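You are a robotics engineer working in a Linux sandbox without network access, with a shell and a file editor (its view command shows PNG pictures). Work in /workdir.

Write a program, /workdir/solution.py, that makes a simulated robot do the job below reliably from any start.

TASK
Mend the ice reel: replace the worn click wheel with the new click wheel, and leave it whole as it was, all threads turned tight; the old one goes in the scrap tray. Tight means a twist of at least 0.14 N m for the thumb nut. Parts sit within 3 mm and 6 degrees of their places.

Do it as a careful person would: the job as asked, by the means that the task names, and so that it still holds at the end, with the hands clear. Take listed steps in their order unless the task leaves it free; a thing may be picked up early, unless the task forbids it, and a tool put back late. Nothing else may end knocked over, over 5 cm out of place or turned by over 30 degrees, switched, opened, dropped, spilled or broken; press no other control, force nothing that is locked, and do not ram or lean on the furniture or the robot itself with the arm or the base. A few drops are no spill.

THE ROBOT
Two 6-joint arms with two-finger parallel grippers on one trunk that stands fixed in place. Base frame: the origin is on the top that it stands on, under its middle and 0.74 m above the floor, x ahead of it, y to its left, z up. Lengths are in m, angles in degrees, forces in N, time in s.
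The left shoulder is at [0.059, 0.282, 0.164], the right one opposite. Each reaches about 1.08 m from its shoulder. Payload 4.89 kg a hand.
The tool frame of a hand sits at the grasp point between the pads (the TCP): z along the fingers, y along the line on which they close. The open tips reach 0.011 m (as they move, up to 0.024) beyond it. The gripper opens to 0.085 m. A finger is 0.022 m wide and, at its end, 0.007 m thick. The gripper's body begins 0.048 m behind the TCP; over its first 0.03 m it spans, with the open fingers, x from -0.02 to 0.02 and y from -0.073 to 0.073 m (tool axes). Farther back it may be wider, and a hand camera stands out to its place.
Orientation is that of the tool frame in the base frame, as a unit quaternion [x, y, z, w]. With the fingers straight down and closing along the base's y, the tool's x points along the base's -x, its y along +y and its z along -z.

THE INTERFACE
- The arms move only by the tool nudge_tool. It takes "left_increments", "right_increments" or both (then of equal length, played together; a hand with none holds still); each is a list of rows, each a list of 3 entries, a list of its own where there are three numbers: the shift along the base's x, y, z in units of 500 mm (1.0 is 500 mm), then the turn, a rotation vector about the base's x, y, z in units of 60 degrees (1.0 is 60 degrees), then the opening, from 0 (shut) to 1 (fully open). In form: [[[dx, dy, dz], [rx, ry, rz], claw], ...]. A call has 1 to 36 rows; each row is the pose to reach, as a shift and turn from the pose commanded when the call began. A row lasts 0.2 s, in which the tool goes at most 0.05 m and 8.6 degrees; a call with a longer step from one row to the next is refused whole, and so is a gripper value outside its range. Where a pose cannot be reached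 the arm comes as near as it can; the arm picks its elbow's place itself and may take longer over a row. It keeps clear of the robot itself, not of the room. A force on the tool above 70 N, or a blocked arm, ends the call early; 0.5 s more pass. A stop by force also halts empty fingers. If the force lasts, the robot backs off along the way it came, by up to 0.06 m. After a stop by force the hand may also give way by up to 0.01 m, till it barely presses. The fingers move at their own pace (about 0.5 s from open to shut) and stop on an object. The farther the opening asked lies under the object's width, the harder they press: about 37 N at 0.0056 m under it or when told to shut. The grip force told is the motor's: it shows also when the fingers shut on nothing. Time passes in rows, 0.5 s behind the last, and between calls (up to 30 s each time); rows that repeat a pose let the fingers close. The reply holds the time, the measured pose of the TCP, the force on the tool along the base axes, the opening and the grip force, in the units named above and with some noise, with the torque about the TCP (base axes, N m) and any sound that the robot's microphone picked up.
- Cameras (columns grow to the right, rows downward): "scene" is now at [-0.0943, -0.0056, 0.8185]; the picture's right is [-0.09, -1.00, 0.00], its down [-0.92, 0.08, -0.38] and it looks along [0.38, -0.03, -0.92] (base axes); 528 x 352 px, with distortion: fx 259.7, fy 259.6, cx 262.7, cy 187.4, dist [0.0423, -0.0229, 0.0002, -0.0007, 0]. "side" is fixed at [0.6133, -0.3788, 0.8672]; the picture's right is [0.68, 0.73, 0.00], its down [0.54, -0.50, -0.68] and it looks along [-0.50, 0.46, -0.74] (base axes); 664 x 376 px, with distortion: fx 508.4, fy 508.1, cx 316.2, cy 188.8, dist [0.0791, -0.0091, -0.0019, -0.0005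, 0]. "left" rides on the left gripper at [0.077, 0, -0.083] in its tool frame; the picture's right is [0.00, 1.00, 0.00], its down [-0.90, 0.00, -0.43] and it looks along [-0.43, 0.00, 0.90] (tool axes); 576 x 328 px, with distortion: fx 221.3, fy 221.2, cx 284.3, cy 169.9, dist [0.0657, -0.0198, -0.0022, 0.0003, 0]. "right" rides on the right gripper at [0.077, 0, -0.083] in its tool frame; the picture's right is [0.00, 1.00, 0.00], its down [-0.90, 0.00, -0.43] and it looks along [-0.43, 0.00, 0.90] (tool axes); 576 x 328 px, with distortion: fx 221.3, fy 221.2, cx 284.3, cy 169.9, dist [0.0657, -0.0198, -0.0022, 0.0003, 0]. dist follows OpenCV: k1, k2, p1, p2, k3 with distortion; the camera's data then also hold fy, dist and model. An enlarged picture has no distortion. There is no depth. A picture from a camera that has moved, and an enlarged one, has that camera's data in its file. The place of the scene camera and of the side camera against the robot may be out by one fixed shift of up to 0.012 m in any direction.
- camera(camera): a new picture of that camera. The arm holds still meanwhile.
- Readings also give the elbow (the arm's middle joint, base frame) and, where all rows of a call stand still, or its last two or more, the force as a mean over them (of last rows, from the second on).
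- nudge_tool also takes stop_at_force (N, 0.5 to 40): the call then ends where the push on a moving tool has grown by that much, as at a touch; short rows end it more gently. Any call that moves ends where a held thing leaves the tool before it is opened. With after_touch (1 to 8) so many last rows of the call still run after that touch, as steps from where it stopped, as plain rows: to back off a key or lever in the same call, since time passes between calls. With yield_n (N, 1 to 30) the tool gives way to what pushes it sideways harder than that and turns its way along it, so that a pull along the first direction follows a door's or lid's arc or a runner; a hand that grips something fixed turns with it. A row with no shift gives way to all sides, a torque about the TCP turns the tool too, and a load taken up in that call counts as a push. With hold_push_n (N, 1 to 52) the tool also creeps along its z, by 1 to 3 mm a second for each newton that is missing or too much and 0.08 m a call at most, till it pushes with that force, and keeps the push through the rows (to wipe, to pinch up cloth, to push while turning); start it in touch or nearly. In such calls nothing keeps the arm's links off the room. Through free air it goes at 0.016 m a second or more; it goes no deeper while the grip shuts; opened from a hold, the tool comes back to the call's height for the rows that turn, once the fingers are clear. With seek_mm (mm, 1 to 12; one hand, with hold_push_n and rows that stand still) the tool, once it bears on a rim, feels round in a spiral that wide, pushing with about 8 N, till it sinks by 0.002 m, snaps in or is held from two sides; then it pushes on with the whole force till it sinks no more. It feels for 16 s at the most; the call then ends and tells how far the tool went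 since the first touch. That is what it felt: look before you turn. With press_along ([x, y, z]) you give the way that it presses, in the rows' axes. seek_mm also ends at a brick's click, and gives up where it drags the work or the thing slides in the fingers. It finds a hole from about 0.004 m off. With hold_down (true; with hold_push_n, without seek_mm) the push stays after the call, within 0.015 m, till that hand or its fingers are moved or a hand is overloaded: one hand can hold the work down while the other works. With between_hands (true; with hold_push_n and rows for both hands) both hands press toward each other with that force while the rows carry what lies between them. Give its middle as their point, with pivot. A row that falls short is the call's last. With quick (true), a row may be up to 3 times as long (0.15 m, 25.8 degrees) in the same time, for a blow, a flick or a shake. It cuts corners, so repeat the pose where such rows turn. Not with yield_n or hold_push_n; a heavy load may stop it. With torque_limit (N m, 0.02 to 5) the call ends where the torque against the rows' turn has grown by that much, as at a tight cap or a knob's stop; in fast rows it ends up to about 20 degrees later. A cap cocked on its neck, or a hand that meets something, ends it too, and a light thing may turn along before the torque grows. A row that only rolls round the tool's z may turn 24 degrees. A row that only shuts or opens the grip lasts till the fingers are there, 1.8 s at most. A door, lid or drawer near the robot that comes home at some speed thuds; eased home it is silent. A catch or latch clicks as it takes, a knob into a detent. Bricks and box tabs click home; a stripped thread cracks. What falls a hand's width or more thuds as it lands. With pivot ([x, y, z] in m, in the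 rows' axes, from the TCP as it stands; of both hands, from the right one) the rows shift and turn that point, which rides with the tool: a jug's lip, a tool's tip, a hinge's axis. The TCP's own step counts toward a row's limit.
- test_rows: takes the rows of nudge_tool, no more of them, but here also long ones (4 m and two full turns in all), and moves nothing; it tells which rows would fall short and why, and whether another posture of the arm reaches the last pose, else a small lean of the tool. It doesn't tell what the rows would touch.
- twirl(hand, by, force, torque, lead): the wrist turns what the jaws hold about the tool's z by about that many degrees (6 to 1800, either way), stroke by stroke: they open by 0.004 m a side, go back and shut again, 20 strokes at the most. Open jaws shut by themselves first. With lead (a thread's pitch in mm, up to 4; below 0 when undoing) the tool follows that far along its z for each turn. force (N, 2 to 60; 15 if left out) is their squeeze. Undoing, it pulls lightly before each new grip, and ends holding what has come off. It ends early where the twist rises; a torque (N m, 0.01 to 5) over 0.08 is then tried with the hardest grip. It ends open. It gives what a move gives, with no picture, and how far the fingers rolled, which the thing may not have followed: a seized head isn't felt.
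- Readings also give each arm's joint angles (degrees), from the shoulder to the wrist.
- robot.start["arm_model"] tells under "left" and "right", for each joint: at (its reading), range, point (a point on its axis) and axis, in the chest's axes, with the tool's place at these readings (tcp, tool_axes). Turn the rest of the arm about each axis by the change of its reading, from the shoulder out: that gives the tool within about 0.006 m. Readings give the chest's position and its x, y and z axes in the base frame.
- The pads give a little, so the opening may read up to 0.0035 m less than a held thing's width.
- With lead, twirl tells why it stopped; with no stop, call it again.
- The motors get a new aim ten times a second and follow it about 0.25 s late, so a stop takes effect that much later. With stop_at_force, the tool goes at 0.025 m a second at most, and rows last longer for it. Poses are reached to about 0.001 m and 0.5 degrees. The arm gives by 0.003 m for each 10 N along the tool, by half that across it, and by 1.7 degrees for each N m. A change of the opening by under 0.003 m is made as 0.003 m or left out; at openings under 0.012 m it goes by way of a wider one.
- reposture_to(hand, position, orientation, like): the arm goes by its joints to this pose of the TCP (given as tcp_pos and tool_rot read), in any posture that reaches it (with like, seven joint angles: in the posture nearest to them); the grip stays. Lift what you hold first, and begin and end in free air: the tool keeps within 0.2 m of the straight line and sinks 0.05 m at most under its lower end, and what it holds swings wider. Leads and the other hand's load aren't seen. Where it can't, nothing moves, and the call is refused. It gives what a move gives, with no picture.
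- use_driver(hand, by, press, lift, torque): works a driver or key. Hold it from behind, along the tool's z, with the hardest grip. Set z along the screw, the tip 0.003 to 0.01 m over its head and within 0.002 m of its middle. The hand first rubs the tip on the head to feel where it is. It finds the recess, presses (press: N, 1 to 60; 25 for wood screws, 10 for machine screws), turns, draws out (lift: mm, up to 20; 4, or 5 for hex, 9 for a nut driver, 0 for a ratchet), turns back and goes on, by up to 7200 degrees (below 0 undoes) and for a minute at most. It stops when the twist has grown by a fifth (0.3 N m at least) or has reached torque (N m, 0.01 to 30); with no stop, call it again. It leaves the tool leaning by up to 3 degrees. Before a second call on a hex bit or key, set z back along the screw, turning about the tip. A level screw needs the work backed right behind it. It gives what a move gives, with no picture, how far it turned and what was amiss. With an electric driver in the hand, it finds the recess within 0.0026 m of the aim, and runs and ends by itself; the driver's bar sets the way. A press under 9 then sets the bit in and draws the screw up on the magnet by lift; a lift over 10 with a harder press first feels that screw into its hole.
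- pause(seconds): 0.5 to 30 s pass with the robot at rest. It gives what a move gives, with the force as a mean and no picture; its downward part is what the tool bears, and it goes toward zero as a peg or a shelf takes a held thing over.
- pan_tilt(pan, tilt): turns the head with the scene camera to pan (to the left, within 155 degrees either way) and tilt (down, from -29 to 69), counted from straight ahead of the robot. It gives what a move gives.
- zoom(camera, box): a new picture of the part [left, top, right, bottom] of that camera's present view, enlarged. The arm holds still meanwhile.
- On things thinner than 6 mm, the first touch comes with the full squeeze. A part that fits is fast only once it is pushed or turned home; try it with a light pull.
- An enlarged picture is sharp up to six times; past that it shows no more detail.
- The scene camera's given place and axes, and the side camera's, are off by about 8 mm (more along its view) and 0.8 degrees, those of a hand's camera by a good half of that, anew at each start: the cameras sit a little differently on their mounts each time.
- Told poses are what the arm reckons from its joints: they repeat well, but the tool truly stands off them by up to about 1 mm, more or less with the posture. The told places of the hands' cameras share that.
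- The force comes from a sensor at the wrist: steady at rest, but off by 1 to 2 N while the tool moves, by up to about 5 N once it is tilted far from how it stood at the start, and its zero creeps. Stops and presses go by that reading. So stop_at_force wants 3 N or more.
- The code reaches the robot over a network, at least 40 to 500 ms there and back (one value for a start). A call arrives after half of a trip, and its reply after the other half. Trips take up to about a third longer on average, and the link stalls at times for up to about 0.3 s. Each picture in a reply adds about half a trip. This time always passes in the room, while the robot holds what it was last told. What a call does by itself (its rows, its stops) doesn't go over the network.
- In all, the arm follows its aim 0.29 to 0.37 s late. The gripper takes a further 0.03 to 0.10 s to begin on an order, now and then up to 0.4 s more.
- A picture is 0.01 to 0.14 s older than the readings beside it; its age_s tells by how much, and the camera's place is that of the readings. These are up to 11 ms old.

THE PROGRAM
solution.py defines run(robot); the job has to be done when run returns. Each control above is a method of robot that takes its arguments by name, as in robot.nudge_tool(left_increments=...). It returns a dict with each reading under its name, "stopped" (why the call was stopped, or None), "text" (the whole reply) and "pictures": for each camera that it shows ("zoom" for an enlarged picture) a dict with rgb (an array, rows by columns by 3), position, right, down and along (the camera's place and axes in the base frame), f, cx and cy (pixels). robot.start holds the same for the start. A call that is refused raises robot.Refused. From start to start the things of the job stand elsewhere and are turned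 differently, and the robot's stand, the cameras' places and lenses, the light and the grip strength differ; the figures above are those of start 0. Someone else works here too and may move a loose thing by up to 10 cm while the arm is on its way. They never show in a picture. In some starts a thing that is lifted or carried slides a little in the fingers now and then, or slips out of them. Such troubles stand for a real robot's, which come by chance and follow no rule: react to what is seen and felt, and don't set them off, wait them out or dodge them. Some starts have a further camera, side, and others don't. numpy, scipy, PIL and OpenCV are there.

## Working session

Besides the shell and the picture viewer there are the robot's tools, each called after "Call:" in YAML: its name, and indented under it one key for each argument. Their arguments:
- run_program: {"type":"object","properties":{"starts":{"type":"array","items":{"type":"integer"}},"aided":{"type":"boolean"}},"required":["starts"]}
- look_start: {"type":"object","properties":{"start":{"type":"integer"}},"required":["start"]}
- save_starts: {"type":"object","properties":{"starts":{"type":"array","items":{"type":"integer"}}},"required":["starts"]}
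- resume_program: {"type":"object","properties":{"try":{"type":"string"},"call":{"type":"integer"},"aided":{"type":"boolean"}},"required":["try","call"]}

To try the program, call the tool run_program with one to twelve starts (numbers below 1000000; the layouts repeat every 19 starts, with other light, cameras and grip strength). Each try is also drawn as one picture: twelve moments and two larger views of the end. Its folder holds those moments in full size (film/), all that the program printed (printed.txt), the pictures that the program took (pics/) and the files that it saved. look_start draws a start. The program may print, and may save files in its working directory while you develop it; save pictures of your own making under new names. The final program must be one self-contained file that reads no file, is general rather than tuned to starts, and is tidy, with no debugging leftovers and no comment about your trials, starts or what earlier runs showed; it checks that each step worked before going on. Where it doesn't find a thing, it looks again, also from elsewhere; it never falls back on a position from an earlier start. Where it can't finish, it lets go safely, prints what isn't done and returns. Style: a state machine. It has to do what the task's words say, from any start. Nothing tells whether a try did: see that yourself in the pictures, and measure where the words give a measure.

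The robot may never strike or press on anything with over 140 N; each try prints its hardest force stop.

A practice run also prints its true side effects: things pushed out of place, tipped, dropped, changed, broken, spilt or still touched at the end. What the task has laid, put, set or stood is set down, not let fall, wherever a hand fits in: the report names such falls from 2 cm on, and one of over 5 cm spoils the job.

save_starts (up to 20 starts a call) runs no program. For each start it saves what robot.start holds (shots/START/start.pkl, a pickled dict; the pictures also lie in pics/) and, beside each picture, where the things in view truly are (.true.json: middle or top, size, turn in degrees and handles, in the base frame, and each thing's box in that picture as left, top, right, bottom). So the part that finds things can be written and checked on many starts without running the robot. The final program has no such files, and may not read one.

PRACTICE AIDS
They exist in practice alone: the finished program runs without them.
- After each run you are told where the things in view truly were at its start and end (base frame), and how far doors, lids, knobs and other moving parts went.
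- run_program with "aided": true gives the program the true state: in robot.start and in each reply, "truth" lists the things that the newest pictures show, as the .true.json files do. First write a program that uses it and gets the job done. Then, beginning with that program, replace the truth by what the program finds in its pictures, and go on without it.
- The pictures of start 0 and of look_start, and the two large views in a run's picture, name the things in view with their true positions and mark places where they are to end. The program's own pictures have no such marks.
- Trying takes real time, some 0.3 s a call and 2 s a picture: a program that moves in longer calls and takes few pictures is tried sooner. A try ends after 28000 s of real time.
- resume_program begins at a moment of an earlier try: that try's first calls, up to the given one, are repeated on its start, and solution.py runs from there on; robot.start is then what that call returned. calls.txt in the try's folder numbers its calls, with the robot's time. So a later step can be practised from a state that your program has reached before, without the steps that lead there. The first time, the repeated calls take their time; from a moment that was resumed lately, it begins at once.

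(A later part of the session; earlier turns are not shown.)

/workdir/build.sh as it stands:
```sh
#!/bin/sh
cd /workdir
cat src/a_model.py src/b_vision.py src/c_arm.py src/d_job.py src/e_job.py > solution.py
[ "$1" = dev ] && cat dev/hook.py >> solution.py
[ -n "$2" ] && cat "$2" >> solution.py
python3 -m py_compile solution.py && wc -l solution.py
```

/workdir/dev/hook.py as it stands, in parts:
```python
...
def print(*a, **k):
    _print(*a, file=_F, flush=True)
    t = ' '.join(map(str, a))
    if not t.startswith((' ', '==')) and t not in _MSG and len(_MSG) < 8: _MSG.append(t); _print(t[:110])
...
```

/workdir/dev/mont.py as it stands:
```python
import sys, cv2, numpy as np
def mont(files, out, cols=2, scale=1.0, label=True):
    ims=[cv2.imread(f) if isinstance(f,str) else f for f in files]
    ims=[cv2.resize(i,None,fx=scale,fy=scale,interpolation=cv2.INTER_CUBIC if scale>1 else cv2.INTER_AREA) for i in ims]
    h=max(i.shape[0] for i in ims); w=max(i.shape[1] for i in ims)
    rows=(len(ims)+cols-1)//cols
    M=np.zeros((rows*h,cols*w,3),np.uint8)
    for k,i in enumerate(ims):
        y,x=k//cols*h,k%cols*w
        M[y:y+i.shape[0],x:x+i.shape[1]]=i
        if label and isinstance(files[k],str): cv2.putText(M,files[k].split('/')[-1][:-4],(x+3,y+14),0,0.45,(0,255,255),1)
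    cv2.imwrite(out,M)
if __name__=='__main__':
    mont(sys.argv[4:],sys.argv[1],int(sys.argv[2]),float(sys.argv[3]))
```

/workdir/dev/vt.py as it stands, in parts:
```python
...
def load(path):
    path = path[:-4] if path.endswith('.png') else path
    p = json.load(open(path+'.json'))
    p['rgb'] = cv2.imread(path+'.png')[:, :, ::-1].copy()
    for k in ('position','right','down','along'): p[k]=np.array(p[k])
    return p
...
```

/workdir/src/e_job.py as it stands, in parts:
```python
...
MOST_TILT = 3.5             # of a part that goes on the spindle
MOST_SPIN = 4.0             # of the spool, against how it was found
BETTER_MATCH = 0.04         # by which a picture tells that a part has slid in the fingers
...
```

Call:
run_program:
  starts: [3991,4005,3995,3992,4006,3990,3993,3994,3996,3997,4010,4024]
  aided: false

```text
start 3991: the program ran to its end; ended at 795 s after 233 calls; force stops 0; side effects: none; picture: runs/023_start3991/film.png
truly, at the start (base frame, m): new click wheel middle [0.354, -0.392, 0.005], turned -69.0 degrees; reel spool middle [0.23, -0.08, 0.069], turned -90.0 degrees; drag collar middle [0.23, -0.08, 0.079], turned -90.0 degrees; thumb nut middle [0.23, -0.08, 0.093], turned -90.0 degrees; scrap tray top [0.241, -0.23, 0.004], turned 37.0 degrees; reel leaflet middle [0.551, -0.191, 0.133], turned -89.0 degrees; scrap tray middle [0.241, -0.23, 0.012], turned 37.0 degrees
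truly, at the end (base frame, m): new click wheel middle [0.23, -0.08, 0.047], turned -90.0 degrees; reel spool middle [0.23, -0.08, 0.069], turned -89.0 degrees; drag collar middle [0.23, -0.08, 0.079], turned -90.0 degrees; thumb nut middle [0.23, -0.08, 0.093], turned -14.0 degrees; worn click wheel middle [0.259, -0.216, 0.009], turned -25.0 degrees; scrap tray top [0.241, -0.23, 0.004], turned 37.0 degrees
truly, parts that move: tackle window right casement turns from 0 (shut) to 60 (open) degrees: 0 at the start, 0 to 0 on the way, 0 at the end
The reel is mended, and its thumb nut is tight with 0.24 N m.

start 4005: the program ran to its end; ended at 876 s after 235 calls; force stops 0; side effects: none; picture: runs/023_start4005/film.png
truly, at the start (base frame, m): new click wheel middle [0.311, -0.178, 0.005], turned 151.0 degrees; reel spool middle [0.33, 0.02, 0.069], turned -90.0 degrees; drag collar middle [0.33, 0.02, 0.079], turned -90.0 degrees; thumb nut middle [0.33, 0.02, 0.093], turned -90.0 degrees; scrap tray top [0.32, -0.32, 0.004], turned -90.0 degrees; reel leaflet middle [0.555, -0.028, 0.133], turned -70.0 degrees; tackle window right casement middle [0.919, -0.469, 0.648], turned to 0.0 degrees (shut 0.0, open 60.0)
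truly, at the end (base frame, m): new click wheel middle [0.33, 0.02, 0.047], turned 151.0 degrees; reel spool middle [0.33, 0.02, 0.069], turned -87.0 degrees; drag collar middle [0.33, 0.02, 0.079], turned -91.0 degrees; thumb nut middle [0.33, 0.02, 0.093], turned -12.0 degrees; worn click wheel middle [0.317, -0.314, 0.009], turned -77.0 degrees; scrap tray top [0.32, -0.32, 0.004], turned -90.0 degrees; reel leaflet middle [0.555, -0.028, 0.133], turned -70.0 degrees
truly, parts that move: tackle window right casement turns from 0 (shut) to 60 (open) degrees: 0 at the start, 0 to 0 on the way, 0 at the end
The reel is mended, and its thumb nut is tight with 0.21 N m.

start 3995: the program ran to its end; ended at 830 s after 229 calls; force stops 0; side effects: none; picture: runs/023_start3995/film.png
truly, at the start (base frame, m): new click wheel middle [0.346, -0.246, 0.005], turned 142.0 degrees; reel spool middle [0.28, -0.13, 0.069], turned -90.0 degrees; drag collar middle [0.28, -0.13, 0.079], turned -90.0 degrees; thumb nut middle [0.28, -0.13, 0.093], turned -90.0 degrees; scrap tray top [0.27, -0.47, 0.004], turned -90.0 degrees; reel leaflet middle [0.507, -0.087, 0.133], turned -90.0 degrees; scrap tray middle [0.27, -0.47, 0.012], turned -90.0 degrees
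truly, at the end (base frame, m): new click wheel middle [0.28, -0.13, 0.047], turned 91.0 degrees; reel spool middle [0.28, -0.13, 0.069], turned -89.0 degrees; drag collar middle [0.28, -0.13, 0.079], turned -90.0 degrees; thumb nut middle [0.28, -0.13, 0.093], turned -7.0 degrees; worn click wheel middle [0.269, -0.454, 0.009], turned -90.0 degrees; scrap tray top [0.27, -0.47, 0.004], turned -90.0 degrees; reel leaflet middle [0.507, -0.087, 0.133], turned -90.0 degrees
The reel is mended, and its thumb nut is tight with 0.21 N m.

start 3992: the program ran to its end; ended at 828 s after 236 calls; force stops 0; side effects: none; picture: runs/023_start3992/film.png
truly, at the start (base frame, m): new click wheel middle [0.304, 0.008, 0.005], turned 97.0 degrees; reel spool middle [0.23, 0.02, 0.069], turned -90.0 degrees; drag collar middle [0.23, 0.02, 0.079], turned -90.0 degrees; thumb nut middle [0.23, 0.02, 0.093], turned -90.0 degrees; scrap tray top [0.22, -0.32, 0.004], turned -90.0 degrees; reel leaflet middle [0.487, 0.073, 0.133], turned -81.0 degrees; tackle window right casement middle [0.819, -0.469, 0.648], turned to 0.0 degrees (shut 0.0, open 60.0)
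truly, at the end (base frame, m): new click wheel middle [0.23, 0.02, 0.047], turned -29.0 degrees; reel spool middle [0.23, 0.02, 0.069], turned -94.0 degrees; thumb nut middle [0.23, 0.02, 0.093], turned -8.0 degrees; worn click wheel middle [0.226, -0.32, 0.009], turned -45.0 degrees; scrap tray top [0.22, -0.32, 0.004], turned -90.0 degrees; reel leaflet middle [0.487, 0.073, 0.133], turned -81.0 degrees
truly, parts that move: tackle window right casement turns from 0 (shut) to 60 (open) degrees: 0 at the start, 0 to 0 on the way, 0 at the end; lake window left casement turns from 0 (shut) to 60 (open) degrees: 0 at the start, 0 to 0 on the way, 0 at the end
The reel is mended, and its thumb nut is tight with 0.25 N m.

start 4006: the program ran to its end; ended at 852 s after 237 calls; force stops 0; side effects: none; picture: runs/023_start4006/film.png
truly, at the start (base frame, m): new click wheel middle [0.324, 0.04, 0.005], turned -19.0 degrees; reel spool middle [0.23, 0.02, 0.069], turned -90.0 degrees; drag collar middle [0.23, 0.02, 0.079], turned -90.0 degrees; thumb nut middle [0.23, 0.02, 0.093], turned -90.0 degrees; reel leaflet middle [0.474, 0.135, 0.133], turned -92.0 degrees; lake window left casement middle [0.819, -0.031, 0.648], turned to 0.0 degrees (shut 0.0, open 60.0); tackle window right casement middle [0.819, -0.469, 0.648], turned to 0.0 degrees (shut 0.0, open 60.0)
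truly, at the end (base frame, m): new click wheel middle [0.23, 0.02, 0.047], turned -70.0 degrees; reel spool middle [0.23, 0.02, 0.069], turned -89.0 degrees; drag collar middle [0.23, 0.02, 0.079], turned -90.0 degrees; thumb nut middle [0.23, 0.02, 0.093], turned -5.0 degrees; worn click wheel middle [0.222, -0.318, 0.009], turned -44.0 degrees; scrap tray top [0.22, -0.32, 0.004], turned -90.0 degrees; reel leaflet middle [0.474, 0.135, 0.133], turned -92.0 degrees
truly, parts that move: lake window left casement turns from 0 (shut) to 60 (open) degrees: 0 at the start, 0 to 0 on the way, 0 at the end; tackle window right casement turns from 0 (shut) to 60 (open) degrees: 0 at the start, 0 to 0 on the way, 0 at the end
The reel is mended, and its thumb nut is tight with 0.26 N m.

start 3990: the program ran to its end; ended at 854 s after 232 calls; force stops 0; side effects: none; picture: runs/023_start3990/film.png
truly, at the start (base frame, m): new click wheel middle [0.239, 0.038, 0.005], turned -116.0 degrees; reel spool middle [0.18, 0.07, 0.069], turned -90.0 degrees; drag collar middle [0.18, 0.07, 0.079], turned -90.0 degrees; thumb nut middle [0.18, 0.07, 0.093], turned -90.0 degrees; scrap tray top [0.25, -0.154, 0.004], turned -38.0 degrees; reel leaflet middle [0.504, -0.002, 0.133], turned -91.0 degrees; lake window left casement middle [0.769, 0.019, 0.648], turned to 0.0 degrees (shut 0.0, open 60.0); scrap tray middle [0.25, -0.154, 0.012], turned -38.0 degrees
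truly, at the end (base frame, m): new click wheel middle [0.18, 0.07, 0.047], turned 151.0 degrees; reel spool middle [0.18, 0.07, 0.069], turned -86.0 degrees; drag collar middle [0.18, 0.07, 0.079], turned -90.0 degrees; thumb nut middle [0.18, 0.07, 0.093], turned 8.0 degrees; worn click wheel middle [0.247, -0.157, 0.009], turned -174.0 degrees; scrap tray top [0.25, -0.154, 0.004], turned -38.0 degrees; reel leaflet middle [0.504, -0.002, 0.133], turned -91.0 degrees; lake window left casement middle [0.769, 0.019, 0.648], turned to 0.0 degrees (shut 0.0, open 60.0)
truly, parts that move: lake window left casement turns from 0 (shut) to 60 (open) degrees: 0 at the start, 0 to 0 on the way, 0 at the end
The reel is mended, and its thumb nut is tight with 0.25 N m.

start 3993: the program ran to its end; ended at 798 s after 236 calls; force stops 0; side effects: none; picture: runs/023_start3993/film.png
truly, at the start (base frame, m): new click wheel middle [0.261, -0.237, 0.005], turned 33.0 degrees; reel spool middle [0.33, -0.03, 0.069], turned -90.0 degrees; drag collar middle [0.33, -0.03, 0.079], turned -90.0 degrees; thumb nut middle [0.33, -0.03, 0.093], turned -90.0 degrees; scrap tray top [0.32, -0.37, 0.004], turned -90.0 degrees; scrap tray middle [0.32, -0.37, 0.012], turned -90.0 degrees; reel leaflet middle [0.595, -0.143, 0.133], turned -84.0 degrees
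truly, at the end (base frame, m): new click wheel middle [0.33, -0.03, 0.047], turned -11.0 degrees; reel spool middle [0.33, -0.03, 0.069], turned -87.0 degrees; drag collar middle [0.33, -0.03, 0.079], turned -91.0 degrees; thumb nut middle [0.33, -0.03, 0.093], turned 8.0 degrees; worn click wheel middle [0.324, -0.372, 0.009], turned -46.0 degrees; scrap tray top [0.32, -0.37, 0.004], turned -90.0 degrees
The reel is mended, and its thumb nut is tight with 0.21 N m.

start 3994: the program ran to its end; ended at 850 s after 248 calls; force stops 0; side effects: none; picture: runs/023_start3994/film.png
truly, at the start (base frame, m): new click wheel middle [0.302, -0.257, 0.005], turned 125.0 degrees; reel spool middle [0.23, 0.02, 0.069], turned -90.0 degrees; drag collar middle [0.23, 0.02, 0.079], turned -90.0 degrees; thumb nut middle [0.23, 0.02, 0.093], turned -90.0 degrees; scrap tray top [0.345, -0.039, 0.004], turned 100.0 degrees; reel leaflet middle [0.545, 0.045, 0.133], turned -88.0 degrees; scrap tray middle [0.345, -0.039, 0.012], turned 100.0 degrees; lake window left casement middle [0.819, -0.031, 0.648], turned to 0.0 degrees (shut 0.0, open 60.0)
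truly, at the end (base frame, m): new click wheel middle [0.23, 0.02, 0.047], turned 90.0 degrees; reel spool middle [0.23, 0.02, 0.069], turned -90.0 degrees; drag collar middle [0.23, 0.02, 0.079], turned -90.0 degrees; thumb nut middle [0.23, 0.02, 0.093], turned 14.0 degrees; worn click wheel middle [0.346, -0.039, 0.009], turned -36.0 degrees; scrap tray top [0.345, -0.039, 0.004], turned 100.0 degrees; reel leaflet middle [0.545, 0.045, 0.133], turned -88.0 degrees
truly, parts that move: lake window left casement turns from 0 (shut) to 60 (open) degrees: 0 at the start, 0 to 0 on the way, 0 at the end; tackle window right casement turns from 0 (shut) to 60 (open) degrees: 0 at the start, 0 to 0 on the way, 0 at the end
grasp: the fingers did not shut on the new click wheel
The reel is mended, and its thumb nut is tight with 0.21 N m.

start 3996: the program ran to its end; ended at 834 s after 242 calls; force stops 0; side effects: none; picture: runs/023_start3996/film.png
truly, at the start (base frame, m): new click wheel middle [0.401, -0.008, 0.005], turned -94.0 degrees; reel spool middle [0.33, 0.02, 0.069], turned -90.0 degrees; drag collar middle [0.33, 0.02, 0.079], turned -90.0 degrees; thumb nut middle [0.33, 0.02, 0.093], turned -90.0 degrees; scrap tray top [0.388, -0.134, 0.004], turned -173.0 degrees; reel leaflet middle [0.608, 0.013, 0.133], turned -87.0 degrees; scrap tray middle [0.388, -0.134, 0.012], turned -173.0 degrees
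truly, at the end (base frame, m): new click wheel middle [0.33, 0.02, 0.047], turned 172.0 degrees; reel spool middle [0.33, 0.02, 0.069], turned -92.0 degrees; drag collar middle [0.33, 0.02, 0.079], turned -90.0 degrees; thumb nut middle [0.33, 0.02, 0.093], turned -8.0 degrees; worn click wheel middle [0.385, -0.136, 0.009], turned -93.0 degrees; scrap tray top [0.388, -0.134, 0.004], turned -173.0 degrees; reel leaflet middle [0.608, 0.013, 0.133], turned -87.0 degrees
The reel is mended, and its thumb nut is tight with 0.22 N m.

start 3997: the program ran to its end; ended at 779 s after 238 calls; force stops 0; side effects: none; picture: runs/023_start3997/film.png
truly, at the start (base frame, m): new click wheel middle [0.399, -0.232, 0.005], turned 96.0 degrees; reel spool middle [0.28, 0.02, 0.069], turned -90.0 degrees; drag collar middle [0.28, 0.02, 0.079], turned -90.0 degrees; thumb nut middle [0.28, 0.02, 0.093], turned -90.0 degrees; scrap tray top [0.27, -0.32, 0.004], turned -90.0 degrees; reel leaflet middle [0.492, 0.059, 0.133], turned -94.0 degrees; scrap tray middle [0.27, -0.32, 0.012], turned -90.0 degrees
truly, at the end (base frame, m): new click wheel middle [0.28, 0.02, 0.047], turned 50.0 degrees; reel spool middle [0.28, 0.02, 0.069], turned -89.0 degrees; drag collar middle [0.28, 0.02, 0.079], turned -89.0 degrees; thumb nut middle [0.28, 0.02, 0.093], turned 9.0 degrees; worn click wheel middle [0.272, -0.318, 0.009], turned -44.0 degrees; scrap tray top [0.27, -0.32, 0.004], turned -90.0 degrees; reel leaflet middle [0.492, 0.059, 0.133], turned -94.0 degrees
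truly, parts that move: lake window left casement turns from 0 (shut) to 60 (open) degrees: 0 at the start, 0 to 0 on the way, 0 at the end; tackle window right casement turns from 0 (shut) to 60 (open) degrees: 0 at the start, 0 to 0 on the way, 0 at the end
The reel is mended, and its thumb nut is tight with 0.22 N m.

start 4010: the program ran to its end; ended at 784 s after 225 calls; force stops 0; side effects: none; picture: runs/023_start4010/film.png
truly, at the start (base frame, m): new click wheel middle [0.354, -0.392, 0.005], turned -69.0 degrees; reel spool middle [0.23, -0.08, 0.069], turned -90.0 degrees; drag collar middle [0.23, -0.08, 0.079], turned -90.0 degrees; thumb nut middle [0.23, -0.08, 0.093], turned -90.0 degrees; scrap tray top [0.241, -0.23, 0.004], turned 37.0 degrees; reel leaflet middle [0.551, -0.191, 0.133], turned -89.0 degrees; scrap tray middle [0.241, -0.23, 0.012], turned 37.0 degrees
truly, at the end (base frame, m): new click wheel middle [0.23, -0.08, 0.047], turned -90.0 degrees; reel spool middle [0.23, -0.08, 0.069], turned -88.0 degrees; drag collar middle [0.23, -0.08, 0.079], turned -90.0 degrees; thumb nut middle [0.23, -0.08, 0.093], turned -10.0 degrees; worn click wheel middle [0.26, -0.218, 0.009], turned -24.0 degrees; scrap tray top [0.241, -0.23, 0.004], turned 37.0 degrees
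The reel is mended, and its thumb nut is tight with 0.22 N m.

start 4024: the program ran to its end; ended at 845 s after 259 calls; force stops 0; side effects: none; picture: runs/023_start4024/film.png
truly, at the start (base frame, m): new click wheel middle [0.311, -0.178, 0.005], turned 151.0 degrees; reel spool middle [0.33, 0.02, 0.069], turned -90.0 degrees; drag collar middle [0.33, 0.02, 0.079], turned -90.0 degrees; thumb nut middle [0.33, 0.02, 0.093], turned -90.0 degrees; scrap tray top [0.32, -0.32, 0.004], turned -90.0 degrees; reel leaflet middle [0.555, -0.028, 0.133], turned -70.0 degrees
truly, at the end (base frame, m): new click wheel middle [0.33, 0.02, 0.047], turned 110.0 degrees; reel spool middle [0.33, 0.02, 0.069], turned -88.0 degrees; drag collar middle [0.33, 0.02, 0.079], turned -104.0 degrees; thumb nut middle [0.33, 0.02, 0.093], turned -10.0 degrees; worn click wheel middle [0.323, -0.319, 0.009], turned -45.0 degrees; scrap tray top [0.32, -0.32, 0.004], turned -90.0 degrees; reel leaflet middle [0.555, -0.028, 0.133], turned -70.0 degrees
truly, parts that move: tackle window right casement turns from 0 (shut) to 60 (open) degrees: 0 at the start, 0 to 0 on the way, 0 at the end
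The reel is mended, and its thumb nut is tight with 0.22 N m.
```

```bash
cd /workdir && python3 - <<'EOF'
import pickle,glob,numpy as np
W=lambda a:(a+180)%360-180
for d in sorted(glob.glob('runs/020_*/log.pkl')):
    L=pickle.load(open(d,'rb'))
    def ty(e):
        for t in e.get('truth') or []:
            if t['name']=='reel spool' and 'centre' in t: return t['yaw']
    K=[e for e in L if e['fn']=='knob_heading' and e['state']!='calibrate']
    end=[ty(e) for e in L if e['fn']=='pic' and e['state'] in('tighten','inspect') and ty(e) is not None]
    print(d.split('/')[1][9:],[(e['state'][:5],None if e['r'] is None else round(float(W(e['r']-ty(e))),1),ty(e)) for e in K if e['state'] in('fit','turn_spool') and ty(e) is not None],'end',end[-2:])
EOF
```

```text
2021 [('fit', -0.7, -89.0), ('turn_', -1.3, -88.0), ('turn_', -1.8, -44.0), ('turn_', -1.8, -44.0), ('turn_', -1.0, -89.0)] end [-89.0, -89.0]
2022 [('fit', -0.8, -83.0), ('turn_', -0.9, -83.0), ('turn_', -2.6, -89.0)] end [-89.0, -89.0]
2023 [('fit', -1.9, -91.0), ('turn_', -0.9, -91.0)] end [-91.0, -91.0]
2024 [('fit', -1.2, -89.0), ('turn_', 0.0, -89.0), ('turn_', -1.5, -139.0), ('turn_', -0.7, 171.0), ('turn_', -1.0, 171.0), ('turn_', 0.7, -139.0), ('turn_', -0.7, -90.0)] end [-90.0, -90.0]
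2025 [('fit', -0.7, -89.0), ('turn_', -0.1, -89.0)] end [-89.0, -89.0]
2026 [('fit', 0.0, -89.0), ('turn_', -0.3, -89.0), ('turn_', -1.3, -109.0), ('turn_', -1.2, -109.0), ('turn_', -0.7, -89.0)] end [-89.0, -89.0]
2027 [('fit', 0.5, -90.0), ('turn_', -0.8, -89.0)] end [-89.0, -89.0]
2028 [('fit', -0.5, -88.0), ('turn_', -1.7, -88.0)] end [-88.0, -88.0]
2029 [('fit', -1.0, -89.0), ('turn_', -0.7, -89.0)] end [-89.0, -89.0]
2030 [('fit', -0.6, -90.0), ('turn_', -1.0, -90.0)] end [-90.0, -90.0]
2031 [('fit', -1.1, -89.0), ('turn_', -1.4, -89.0)] end [-89.0, -89.0]
2032 [('fit', -1.3, -88.0), ('turn_', -0.3, -88.0)] end [-88.0, -88.0]
```

```bash
cd /workdir && sed -i 's/^MOST_SPIN = 4.0 /MOST_SPIN = 2.5 /' src/e_job.py && ./build.sh && grep -n "MOST_SPIN" solution.py && md5sum solution.py
```

```text
1720 solution.py
1065:MOST_SPIN = 2.5             # of the spool, against how it was found
1596:            if abs(miss) < MOST_SPIN:
04fec5b52b0b69b332fea4fd16fe4730  solution.py
```

Call:
run_program:
  starts: [3998,3999,4000,4001,4002,4003,4004,4007,4008,5700,5702,5715]
  aided: false

```text
start 3998: the program ran to its end; ended at 839 s after 232 calls; force stops 0; side effects: none; picture: runs/024_start3998/film.png
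truly, at the start (base frame, m): new click wheel middle [0.372, -0.174, 0.005], turned -23.0 degrees; reel spool middle [0.28, 0.02, 0.069], turned -90.0 degrees; drag collar middle [0.28, 0.02, 0.079], turned -90.0 degrees; thumb nut middle [0.28, 0.02, 0.093], turned -90.0 degrees; scrap tray top [0.27, -0.32, 0.004], turned -90.0 degrees; reel leaflet middle [0.541, 0.049, 0.133], turned -98.0 degrees; scrap tray middle [0.27, -0.32, 0.012], turned -90.0 degrees
truly, at the end (base frame, m): new click wheel middle [0.28, 0.019, 0.047], turned 11.0 degrees; reel spool middle [0.28, 0.02, 0.069], turned -90.0 degrees; thumb nut middle [0.28, 0.02, 0.093], turned -2.0 degrees; worn click wheel middle [0.267, -0.314, 0.009], turned -75.0 degrees; scrap tray top [0.27, -0.32, 0.004], turned -90.0 degrees; reel leaflet middle [0.541, 0.049, 0.133], turned -98.0 degrees
truly, parts that move: lake window left casement turns from 0 (shut) to 60 (open) degrees: 0 at the start, 0 to 0 on the way, 0 at the end; tackle window right casement turns from 0 (shut) to 60 (open) degrees: 0 at the start, 0 to 0 on the way, 0 at the end
The reel is mended, and its thumb nut is tight with 0.24 N m.

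start 3999: the program ran to its end; ended at 855 s after 271 calls; force stops 0; side effects: none; picture: runs/024_start3999/film.png
truly, at the start (base frame, m): new click wheel middle [0.171, -0.341, 0.005], turned 155.0 degrees; reel spool middle [0.23, -0.08, 0.069], turned -90.0 degrees; drag collar middle [0.23, -0.08, 0.079], turned -90.0 degrees; thumb nut middle [0.23, -0.08, 0.093], turned -90.0 degrees; scrap tray top [0.322, -0.327, 0.004], turned -74.0 degrees; reel leaflet middle [0.488, 0.025, 0.133], turned -103.0 degrees; scrap tray middle [0.322, -0.327, 0.012], turned -74.0 degrees
truly, at the end (base frame, m): reel spool middle [0.23, -0.08, 0.069], turned -91.0 degrees; drag collar middle [0.23, -0.08, 0.079], turned -90.0 degrees; thumb nut middle [0.23, -0.08, 0.093], turned 5.0 degrees; worn click wheel middle [0.324, -0.327, 0.009], turned -14.0 degrees; scrap tray top [0.322, -0.327, 0.004], turned -74.0 degrees; reel leaflet middle [0.488, 0.025, 0.133], turned -103.0 degrees; lake window right casement middle [0.819, 0.281, 0.648], turned to 0.0 degrees (shut 0.0, open 60.0)
truly, parts that move: lake window right casement turns from 0 (shut) to 60 (open) degrees: 0 at the start, 0 to 0 on the way, 0 at the end
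The reel is mended, and its thumb nut is tight with 0.21 N m.

start 4000: the program ran to its end; ended at 817 s after 242 calls; force stops 0; side effects: none; picture: runs/024_start4000/film.png
truly, at the start (base frame, m): new click wheel middle [0.468, -0.088, 0.005], turned -36.0 degrees; reel spool middle [0.33, -0.08, 0.069], turned -90.0 degrees; drag collar middle [0.33, -0.08, 0.079], turned -90.0 degrees; thumb nut middle [0.33, -0.08, 0.093], turned -90.0 degrees; scrap tray top [0.397, -0.256, 0.004], turned -35.0 degrees; scrap tray middle [0.397, -0.256, 0.012], turned -35.0 degrees; reel leaflet middle [0.626, -0.152, 0.133], turned -88.0 degrees
truly, at the end (base frame, m): new click wheel middle [0.33, -0.08, 0.047], turned -89.0 degrees; reel spool middle [0.33, -0.08, 0.069], turned -88.0 degrees; drag collar middle [0.33, -0.08, 0.079], turned -90.0 degrees; thumb nut middle [0.33, -0.08, 0.093], turned 14.0 degrees; worn click wheel middle [0.392, -0.256, 0.009], turned -170.0 degrees; scrap tray top [0.397, -0.256, 0.004], turned -35.0 degrees
The reel is mended, and its thumb nut is tight with 0.23 N m.

start 4001: the program ran to its end; ended at 877 s after 233 calls; force stops 0; side effects: none; picture: runs/024_start4001/film.png
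truly, at the start (base frame, m): new click wheel middle [0.276, 0.046, 0.005], turned 38.0 degrees; reel spool middle [0.33, -0.03, 0.069], turned -90.0 degrees; drag collar middle [0.33, -0.03, 0.079], turned -90.0 degrees; thumb nut middle [0.33, -0.03, 0.093], turned -90.0 degrees; scrap tray top [0.32, -0.37, 0.004], turned -90.0 degrees; reel leaflet middle [0.582, 0.006, 0.133], turned -100.0 degrees; scrap tray middle [0.32, -0.37, 0.012], turned -90.0 degrees
truly, at the end (base frame, m): new click wheel middle [0.33, -0.03, 0.047], turned -50.0 degrees; reel spool middle [0.33, -0.03, 0.069], turned -88.0 degrees; drag collar middle [0.33, -0.03, 0.079], turned -90.0 degrees; thumb nut middle [0.33, -0.03, 0.093], turned 9.0 degrees; worn click wheel middle [0.323, -0.371, 0.009], turned -45.0 degrees; scrap tray top [0.32, -0.37, 0.004], turned -90.0 degrees; reel leaflet middle [0.582, 0.006, 0.133], turned -100.0 degrees
The reel is mended, and its thumb nut is tight with 0.22 N m.

start 4002: the program ran to its end; ended at 895 s after 247 calls; force stops 0; side effects: none; picture: runs/024_start4002/film.png
truly, at the start (base frame, m): new click wheel middle [0.425, -0.028, 0.005], turned 109.0 degrees; reel spool middle [0.33, -0.03, 0.069], turned -90.0 degrees; drag collar middle [0.33, -0.03, 0.079], turned -90.0 degrees; thumb nut middle [0.33, -0.03, 0.093], turned -90.0 degrees; scrap tray top [0.422, -0.222, 0.004], turned -32.0 degrees; reel leaflet middle [0.664, -0.044, 0.133], turned -89.0 degrees; scrap tray middle [0.422, -0.222, 0.012], turned -32.0 degrees
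truly, at the end (base frame, m): new click wheel middle [0.33, -0.03, 0.047], turned 70.0 degrees; reel spool middle [0.33, -0.03, 0.069], turned -89.0 degrees; drag collar middle [0.33, -0.03, 0.079], turned -90.0 degrees; thumb nut middle [0.33, -0.03, 0.093], turned 18.0 degrees; worn click wheel middle [0.417, -0.226, 0.009], turned -167.0 degrees; scrap tray top [0.422, -0.222, 0.004], turned -32.0 degrees; reel leaflet middle [0.664, -0.044, 0.133], turned -89.0 degrees
The reel is mended, and its thumb nut is tight with 0.23 N m.

start 4003: the program ran to its end; ended at 857 s after 263 calls; force stops 0; side effects: none; picture: runs/024_start4003/film.png
truly, at the start (base frame, m): new click wheel middle [0.494, -0.204, 0.005], turned 78.0 degrees; reel spool middle [0.33, 0.02, 0.069], turned -90.0 degrees; drag collar middle [0.33, 0.02, 0.079], turned -90.0 degrees; thumb nut middle [0.33, 0.02, 0.093], turned -90.0 degrees; scrap tray top [0.32, -0.32, 0.004], turned -90.0 degrees; reel leaflet middle [0.555, 0.12, 0.133], turned -73.0 degrees; scrap tray middle [0.32, -0.32, 0.012], turned -90.0 degrees
truly, at the end (base frame, m): new click wheel middle [0.33, 0.02, 0.047], turned 10.0 degrees; reel spool middle [0.33, 0.02, 0.069], turned -90.0 degrees; drag collar middle [0.33, 0.02, 0.079], turned -90.0 degrees; thumb nut middle [0.33, 0.02, 0.093], turned -10.0 degrees; worn click wheel middle [0.323, -0.318, 0.009], turned -44.0 degrees; scrap tray top [0.32, -0.32, 0.004], turned -90.0 degrees; reel leaflet middle [0.555, 0.12, 0.133], turned -73.0 degrees
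grasp: the fingers did not shut on the new click wheel
The reel is mended, and its thumb nut is tight with 0.22 N m.

start 4004: the program ran to its end; ended at 902 s after 236 calls; force stops 0; side effects: none; picture: runs/024_start4004/film.png
truly, at the start (base frame, m): new click wheel middle [0.347, 0.002, 0.005], turned 149.0 degrees; reel spool middle [0.28, 0.02, 0.069], turned -90.0 degrees; drag collar middle [0.28, 0.02, 0.079], turned -90.0 degrees; thumb nut middle [0.28, 0.02, 0.093], turned -90.0 degrees; scrap tray top [0.27, -0.32, 0.004], turned -90.0 degrees; reel leaflet middle [0.534, 0.003, 0.133], turned -96.0 degrees; tackle window right casement middle [0.869, -0.469, 0.648], turned to 0.0 degrees (shut 0.0, open 60.0)
truly, at the end (base frame, m): new click wheel middle [0.28, 0.02, 0.047], turned 50.0 degrees; reel spool middle [0.28, 0.02, 0.069], turned -89.0 degrees; drag collar middle [0.28, 0.02, 0.079], turned -90.0 degrees; thumb nut middle [0.28, 0.02, 0.093], turned -12.0 degrees; worn click wheel middle [0.277, -0.318, 0.009], turned -45.0 degrees; scrap tray top [0.27, -0.32, 0.004], turned -90.0 degrees; reel leaflet middle [0.534, 0.003, 0.133], turned -96.0 degrees
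truly, parts that move: tackle window right casement turns from 0 (shut) to 60 (open) degrees: 0 at the start, 0 to 0 on the way, 0 at the end
The reel is mended, and its thumb nut is tight with 0.21 N m.

start 4007: the program ran to its end; ended at 901 s after 276 calls; force stops 0; side effects: none; picture: runs/024_start4007/film.png
truly, at the start (base frame, m): new click wheel middle [0.232, -0.131, 0.005], turned 70.0 degrees; reel spool middle [0.33, 0.02, 0.069], turned -90.0 degrees; drag collar middle [0.33, 0.02, 0.079], turned -90.0 degrees; thumb nut middle [0.33, 0.02, 0.093], turned -90.0 degrees; scrap tray top [0.32, -0.32, 0.004], turned -90.0 degrees; reel leaflet middle [0.623, -0.09, 0.133], turned -83.0 degrees; scrap tray middle [0.32, -0.32, 0.012], turned -90.0 degrees
truly, at the end (base frame, m): new click wheel middle [0.33, 0.02, 0.047], turned 31.0 degrees; reel spool middle [0.33, 0.02, 0.069], turned -90.0 degrees; drag collar middle [0.33, 0.02, 0.079], turned -89.0 degrees; thumb nut middle [0.33, 0.02, 0.093], turned -10.0 degrees; worn click wheel middle [0.319, -0.316, 0.009], turned -75.0 degrees; scrap tray top [0.32, -0.32, 0.004], turned -90.0 degrees
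grasp: the fingers did not shut on the drag collar
The reel is mended, and its thumb nut is tight with 0.25 N m.

start 4008: the program ran to its end; ended at 838 s after 230 calls; force stops 0; side effects: none; picture: runs/024_start4008/film.png
truly, at the start (base frame, m): new click wheel middle [0.419, 0.026, 0.005], turned -151.0 degrees; reel spool middle [0.28, -0.03, 0.069], turned -90.0 degrees; drag collar middle [0.28, -0.03, 0.079], turned -90.0 degrees; thumb nut middle [0.28, -0.03, 0.093], turned -90.0 degrees; worn click wheel middle [0.28, -0.03, 0.047], turned -90.0 degrees; scrap tray top [0.363, -0.094, 0.004], turned -86.0 degrees; tackle window right casement middle [0.869, -0.519, 0.648], turned to 0.0 degrees (shut 0.0, open 60.0); reel leaflet middle [0.587, -0.084, 0.133], turned -95.0 degrees
truly, at the end (base frame, m): new click wheel middle [0.28, -0.03, 0.047], turned 169.0 degrees; reel spool middle [0.28, -0.03, 0.069], turned -89.0 degrees; drag collar middle [0.28, -0.03, 0.079], turned -91.0 degrees; thumb nut middle [0.28, -0.03, 0.093], turned 10.0 degrees; worn click wheel middle [0.365, -0.095, 0.009], turned -41.0 degrees; scrap tray top [0.363, -0.094, 0.004], turned -86.0 degrees; reel leaflet middle [0.587, -0.084, 0.133], turned -95.0 degrees
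truly, parts that move: tackle window right casement turns from 0 (shut) to 60 (open) degrees: 0 at the start, 0 to 0 on the way, 0 at the end
The reel is mended, and its thumb nut is tight with 0.23 N m.

start 5700: the program ran to its end; ended at 1071 s after 319 calls; force stops 0; side effects: none; picture: runs/024_start5700/film.png
truly, at the start (base frame, m): new click wheel middle [0.239, 0.038, 0.005], turned -116.0 degrees; reel spool middle [0.18, 0.07, 0.069], turned -90.0 degrees; drag collar middle [0.18, 0.07, 0.079], turned -90.0 degrees; thumb nut middle [0.18, 0.07, 0.093], turned -90.0 degrees; scrap tray top [0.25, -0.154, 0.004], turned -38.0 degrees; reel leaflet middle [0.504, -0.002, 0.133], turned -91.0 degrees; lake window left casement middle [0.769, 0.019, 0.648], turned to 0.0 degrees (shut 0.0, open 60.0); lake window right casement middle [0.769, 0.431, 0.648], turned to 0.0 degrees (shut 0.0, open 60.0); scrap tray middle [0.25, -0.154, 0.012], turned -38.0 degrees
truly, at the end (base frame, m): new click wheel middle [0.18, 0.07, 0.047], turned 151.0 degrees; reel spool middle [0.334, 0.192, 0.012], turned -49.0 degrees; drag collar middle [0.321, -0.001, 0.005], turned -30.0 degrees; thumb nut middle [0.29, 0.119, 0.008], turned -67.0 degrees; worn click wheel middle [0.246, -0.152, 0.009], turned -142.0 degrees; scrap tray top [0.25, -0.154, 0.004], turned -38.0 degrees; reel leaflet middle [0.504, -0.002, 0.133], turned -91.0 degrees; scrap tray middle [0.25, -0.154, 0.012], turned -38.0 degrees
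truly, parts that move: lake window left casement turns from 0 (shut) to 60 (open) degrees: 0 at the start, 0 to 0 on the way, 0 at the end; lake window right casement turns from 0 (shut) to 60 (open) degrees: 0 at the start, 0 to 0 on the way, 0 at the end; tackle window right casement turns from 0 (shut) to 60 (open) degrees: 0 at the start, 0 to 0 on the way, 0 at the end
fit: a move ended early (stopped in row 6 (left hand): the held thing left the tool; the commanded pose is now the measured one)
Not done: fit the spool to the reel; fit the drag collar to the reel; fit the thumb nut to the reel; tighten the thumb nut.

start 5702: the program ran to its end; ended at 772 s after 231 calls; force stops 0; side effects: none; picture: runs/024_start5702/film.png
truly, at the start (base frame, m): new click wheel middle [0.304, 0.008, 0.005], turned 97.0 degrees; reel spool middle [0.23, 0.02, 0.069], turned -90.0 degrees; drag collar middle [0.23, 0.02, 0.079], turned -90.0 degrees; thumb nut middle [0.23, 0.02, 0.093], turned -90.0 degrees; scrap tray top [0.22, -0.32, 0.004], turned -90.0 degrees; reel leaflet middle [0.487, 0.073, 0.133], turned -81.0 degrees; tackle window right casement middle [0.819, -0.469, 0.648], turned to 0.0 degrees (shut 0.0, open 60.0); lake window left casement middle [0.819, -0.031, 0.648], turned to 0.0 degrees (shut 0.0, open 60.0)
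truly, at the end (base frame, m): new click wheel middle [0.23, 0.02, 0.047], turned -30.0 degrees; reel spool middle [0.23, 0.02, 0.069], turned -90.0 degrees; drag collar middle [0.23, 0.02, 0.079], turned -90.0 degrees; thumb nut middle [0.23, 0.02, 0.093], turned -9.0 degrees; worn click wheel middle [0.222, -0.317, 0.009], turned -44.0 degrees; scrap tray top [0.22, -0.32, 0.004], turned -90.0 degrees; reel leaflet middle [0.487, 0.073, 0.133], turned -81.0 degrees
truly, parts that move: tackle window right casement turns from 0 (shut) to 60 (open) degrees: 0 at the start, 0 to 0 on the way, 0 at the end; lake window left casement turns from 0 (shut) to 60 (open) degrees: 0 at the start, 0 to 0 on the way, 0 at the end
The reel is mended, and its thumb nut is tight with 0.24 N m.

start 5715: the program ran to its end; ended at 885 s after 282 calls; force stops 0; side effects: none; picture: runs/024_start5715/film.png
truly, at the start (base frame, m): new click wheel middle [0.311, -0.178, 0.005], turned 151.0 degrees; reel spool middle [0.33, 0.02, 0.069], turned -90.0 degrees; drag collar middle [0.33, 0.02, 0.079], turned -90.0 degrees; thumb nut middle [0.33, 0.02, 0.093], turned -90.0 degrees; scrap tray top [0.32, -0.32, 0.004], turned -90.0 degrees; reel leaflet middle [0.555, -0.027, 0.133], turned -70.0 degrees; scrap tray middle [0.32, -0.32, 0.012], turned -90.0 degrees
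truly, at the end (base frame, m): new click wheel middle [0.33, 0.02, 0.047], turned 30.0 degrees; reel spool middle [0.33, 0.02, 0.069], turned -89.0 degrees; drag collar middle [0.33, 0.02, 0.079], turned -90.0 degrees; thumb nut middle [0.33, 0.02, 0.093], turned -8.0 degrees; worn click wheel middle [0.323, -0.318, 0.009], turned -40.0 degrees; scrap tray top [0.32, -0.32, 0.004], turned -90.0 degrees; reel leaflet middle [0.555, -0.027, 0.133], turned -70.0 degrees
fit: the new click wheel sticks on the spindle
The reel is mended, and its thumb nut is tight with 0.21 N m.
```

```bash
cd /workdir && cat runs/024_start5700/printed.txt; ls runs/024_start5700/pics | grep png | sort -n | tr '\n' ' '; echo; cat runs/024_start5715/printed.txt; ls runs/024_start5715/pics | grep png | sort -n | tr '\n' ' '
```

```text
fit: a move ended early (stopped in row 6 (left hand): the held thing left the tool; the commanded pose is now the measured one)
Not done: fit the spool to the reel; fit the drag collar to the reel; fit the thumb nut to the reel; tighten the thumb nut.
000_left.png 000_right.png 000_scene.png 000_side.png 009_right.png 010_right.png 014_zoom.png 017_zoom.png 019_zoom.png 022_zoom.png 024_zoom.png 027_zoom.png 029_zoom.png 044_zoom.png 046_zoom.png 049_zoom.png 051_zoom.png 054_zoom.png 056_zoom.png 059_zoom.png 062_left.png 063_left.png 065_zoom.png 070_zoom.png 093_zoom.png 098_zoom.png 110_zoom.png 114_zoom.png 126_zoom.png 131_zoom.png 139_left.png 145_zoom.png 150_zoom.png 157_zoom.png 166_zoom.png 170_zoom.png 174_zoom.png 178_left.png 179_zoom.png 183_zoom.png 198_zoom.png 202_left.png 203_zoom.png 208_zoom.png 212_zoom.png 222_zoom.png 229_zoom.png 237_zoom.png 248_zoom.png 257_zoom.png 268_zoom.png 278_zoom.png 289_zoom.png 298_zoom.png 309_zoom.png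 319_zoom.png 329_zoom.png 339_zoom.png 350_zoom.png 359_zoom.png 
fit: the new click wheel sticks on the spindle
The reel is mended, and its thumb nut is tight with 0.21 N m.
000_left.png 000_right.png 000_scene.png 000_side.png 010_right.png 011_right.png 015_zoom.png 017_zoom.png 020_zoom.png 022_zoom.png 025_zoom.png 027_zoom.png 030_zoom.png 044_zoom.png 046_zoom.png 049_zoom.png 051_zoom.png 054_zoom.png 056_zoom.png 059_zoom.png 062_left.png 063_left.png 064_zoom.png 070_zoom.png 092_zoom.png 097_zoom.png 109_zoom.png 113_zoom.png 125_zoom.png 130_zoom.png 138_left.png 144_zoom.png 149_zoom.png 163_zoom.png 167_zoom.png 174_zoom.png 199_zoom.png 203_zoom.png 211_zoom.png 219_zoom.png 224_zoom.png 231_zoom.png 239_zoom.png 244_zoom.png 251_zoom.png 259_zoom.png 260_zoom.png 265_zoom.png 272_zoom.png 284_zoom.png 312_zoom.png 316_left.png 317_zoom.png 
```

```bash
cd /workdir && python3 - <<'EOF'
import cv2,sys
sys.path.insert(0,'dev')
from mont import mont
ims=[]
for f in ['166_zoom','170_zoom','174_zoom','178_left','179_zoom','183_zoom','198_zoom','202_left','203_zoom','208_zoom','212_zoom','222_zoom','229_zoom','237_zoom','359_zoom']:
    im=cv2.imread(f'runs/024_start5700/pics/{f}.png'); cv2.putText(im,f'{f}',(3,16),0,0.55,(0,255,255),2); ims.append(im)
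mont(ims,'/tmp/a.png',3,0.8)
EOF
```

```text
(no output)
```

View /tmp/a.png

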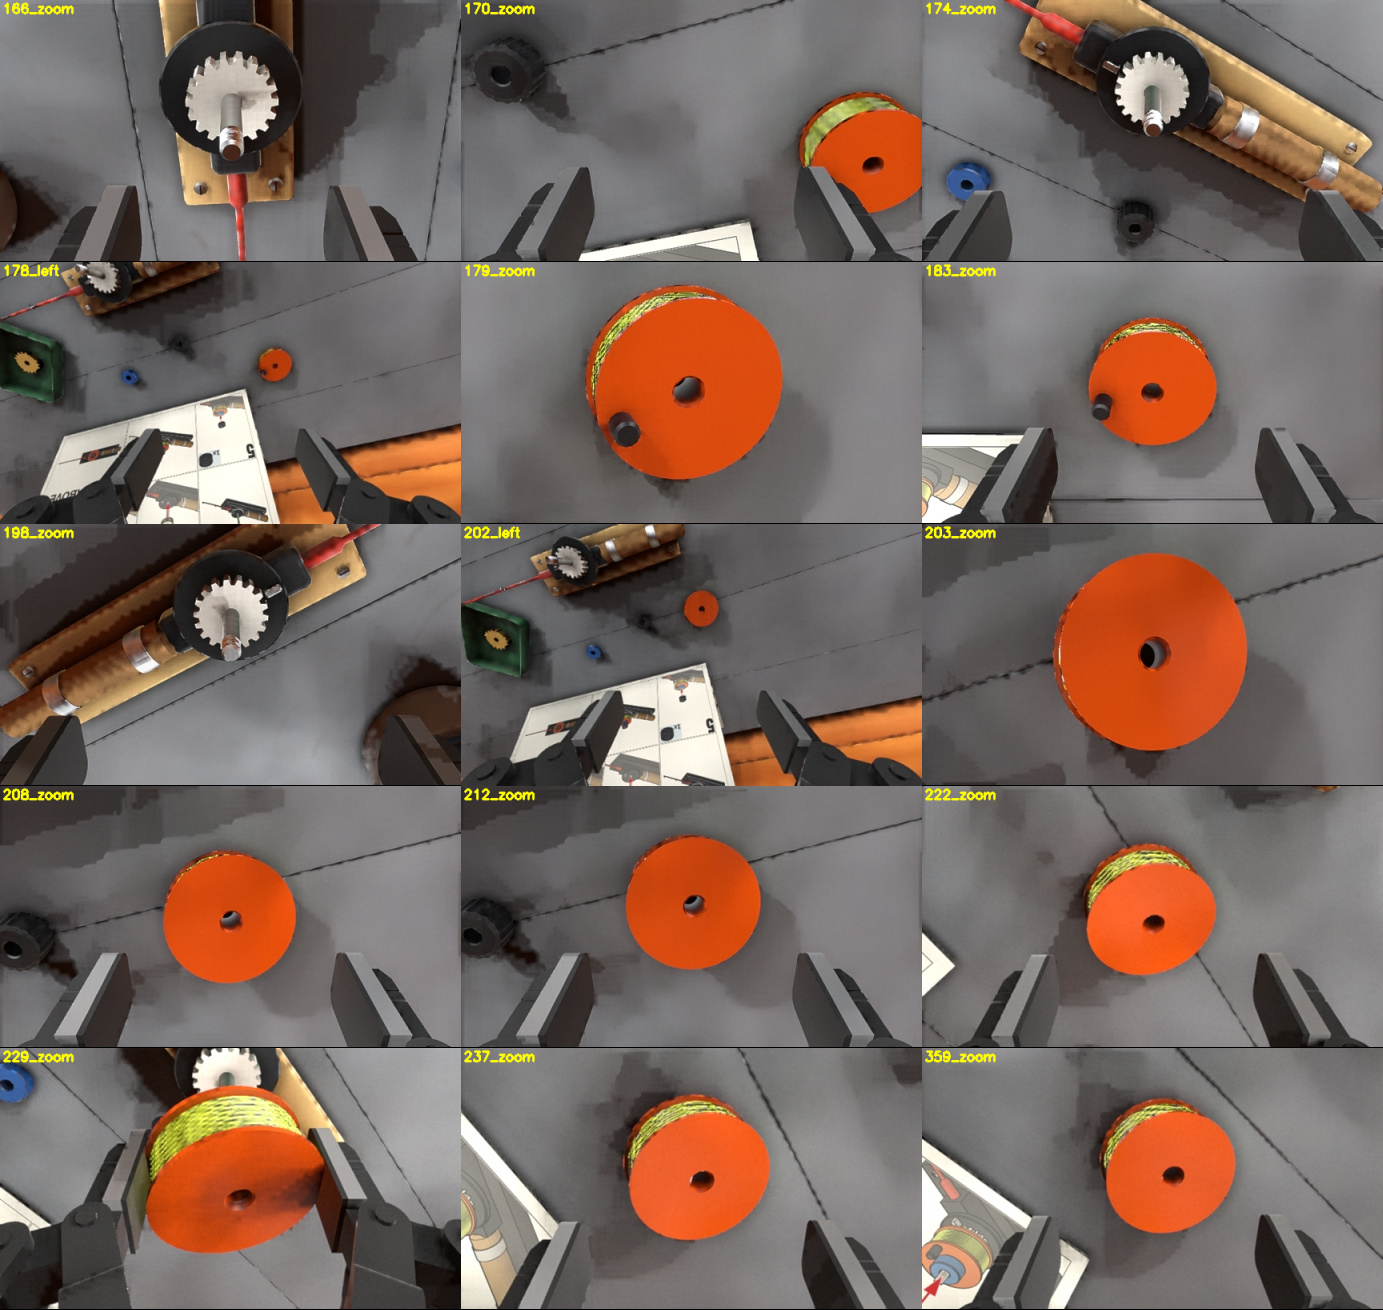

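```bash
cd /workdir && python3 - <<'EOF'
import cv2,sys
sys.path.insert(0,'dev')
from mont import mont
ims=[]
for f in ['149_zoom','163_zoom','167_zoom','174_zoom','199_zoom','203_zoom','211_zoom','219_zoom']:
    im=cv2.imread(f'runs/024_start5715/pics/{f}.png'); cv2.putText(im,f'{f}',(3,16),0,0.55,(0,255,255),2); ims.append(im)
mont(ims,'/tmp/a.png',3,0.8)
EOF
grep -n "zoom\|camera" runs/024_start5715/calls.txt | sed -n 26,36p | tr '\n' ' '; sed -n 148,172p runs/024_start5715/calls.txt | tr '\n' ';'; echo; grep -n "zoom\|camera" runs/024_start5700/calls.txt | sed -n 30,42p | tr '\n' ' '
```

```text
106:106 399.3 s zoom 113:113 419.2 s camera 119:119 432.5 s zoom 123:123 441.8 s zoom 136:136 465.4 s zoom 140:140 475.3 s zoom 147:147 486.7 s zoom 170:170 536.0 s zoom 174:174 545.3 s zoom 181:181 556.6 s zoom 189:189 573.3 s zoom 148 489.5 s nudge_tool;149 493.2 s nudge_tool;150 496.5 s nudge_tool;151 497.7 s nudge_tool;152 502.5 s nudge_tool;153 503.4 s nudge_tool;154 504.3 s nudge_tool;155 505.7 s nudge_tool;156 511.0 s nudge_tool;157 511.9 s nudge_tool;158 512.8 s nudge_tool;159 514.2 s nudge_tool;160 518.5 s nudge_tool;161 519.5 s nudge_tool;162 524.2 s nudge_tool;163 525.1 s nudge_tool;164 526.1 s test_rows;165 528.8 s nudge_tool;166 531.1 s nudge_tool;167 532.5 s nudge_tool;168 534.4 s nudge_tool;169 536.0 s nudge_tool;170 536.0 s zoom;171 542.9 s nudge_tool;172 543.1 s test_rows;
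130:130 499.3 s zoom 138:138 518.2 s zoom 142:142 530.5 s zoom 146:146 536.6 s zoom 149:149 540.2 s camera 150:150 542.4 s zoom 154:154 552.2 s zoom 168:168 580.8 s zoom 172:172 589.1 s camera 173:173 591.4 s zoom 177:177 601.1 s zoom 181:181 610.3 s zoom 190:190 642.5 s zoom 
```

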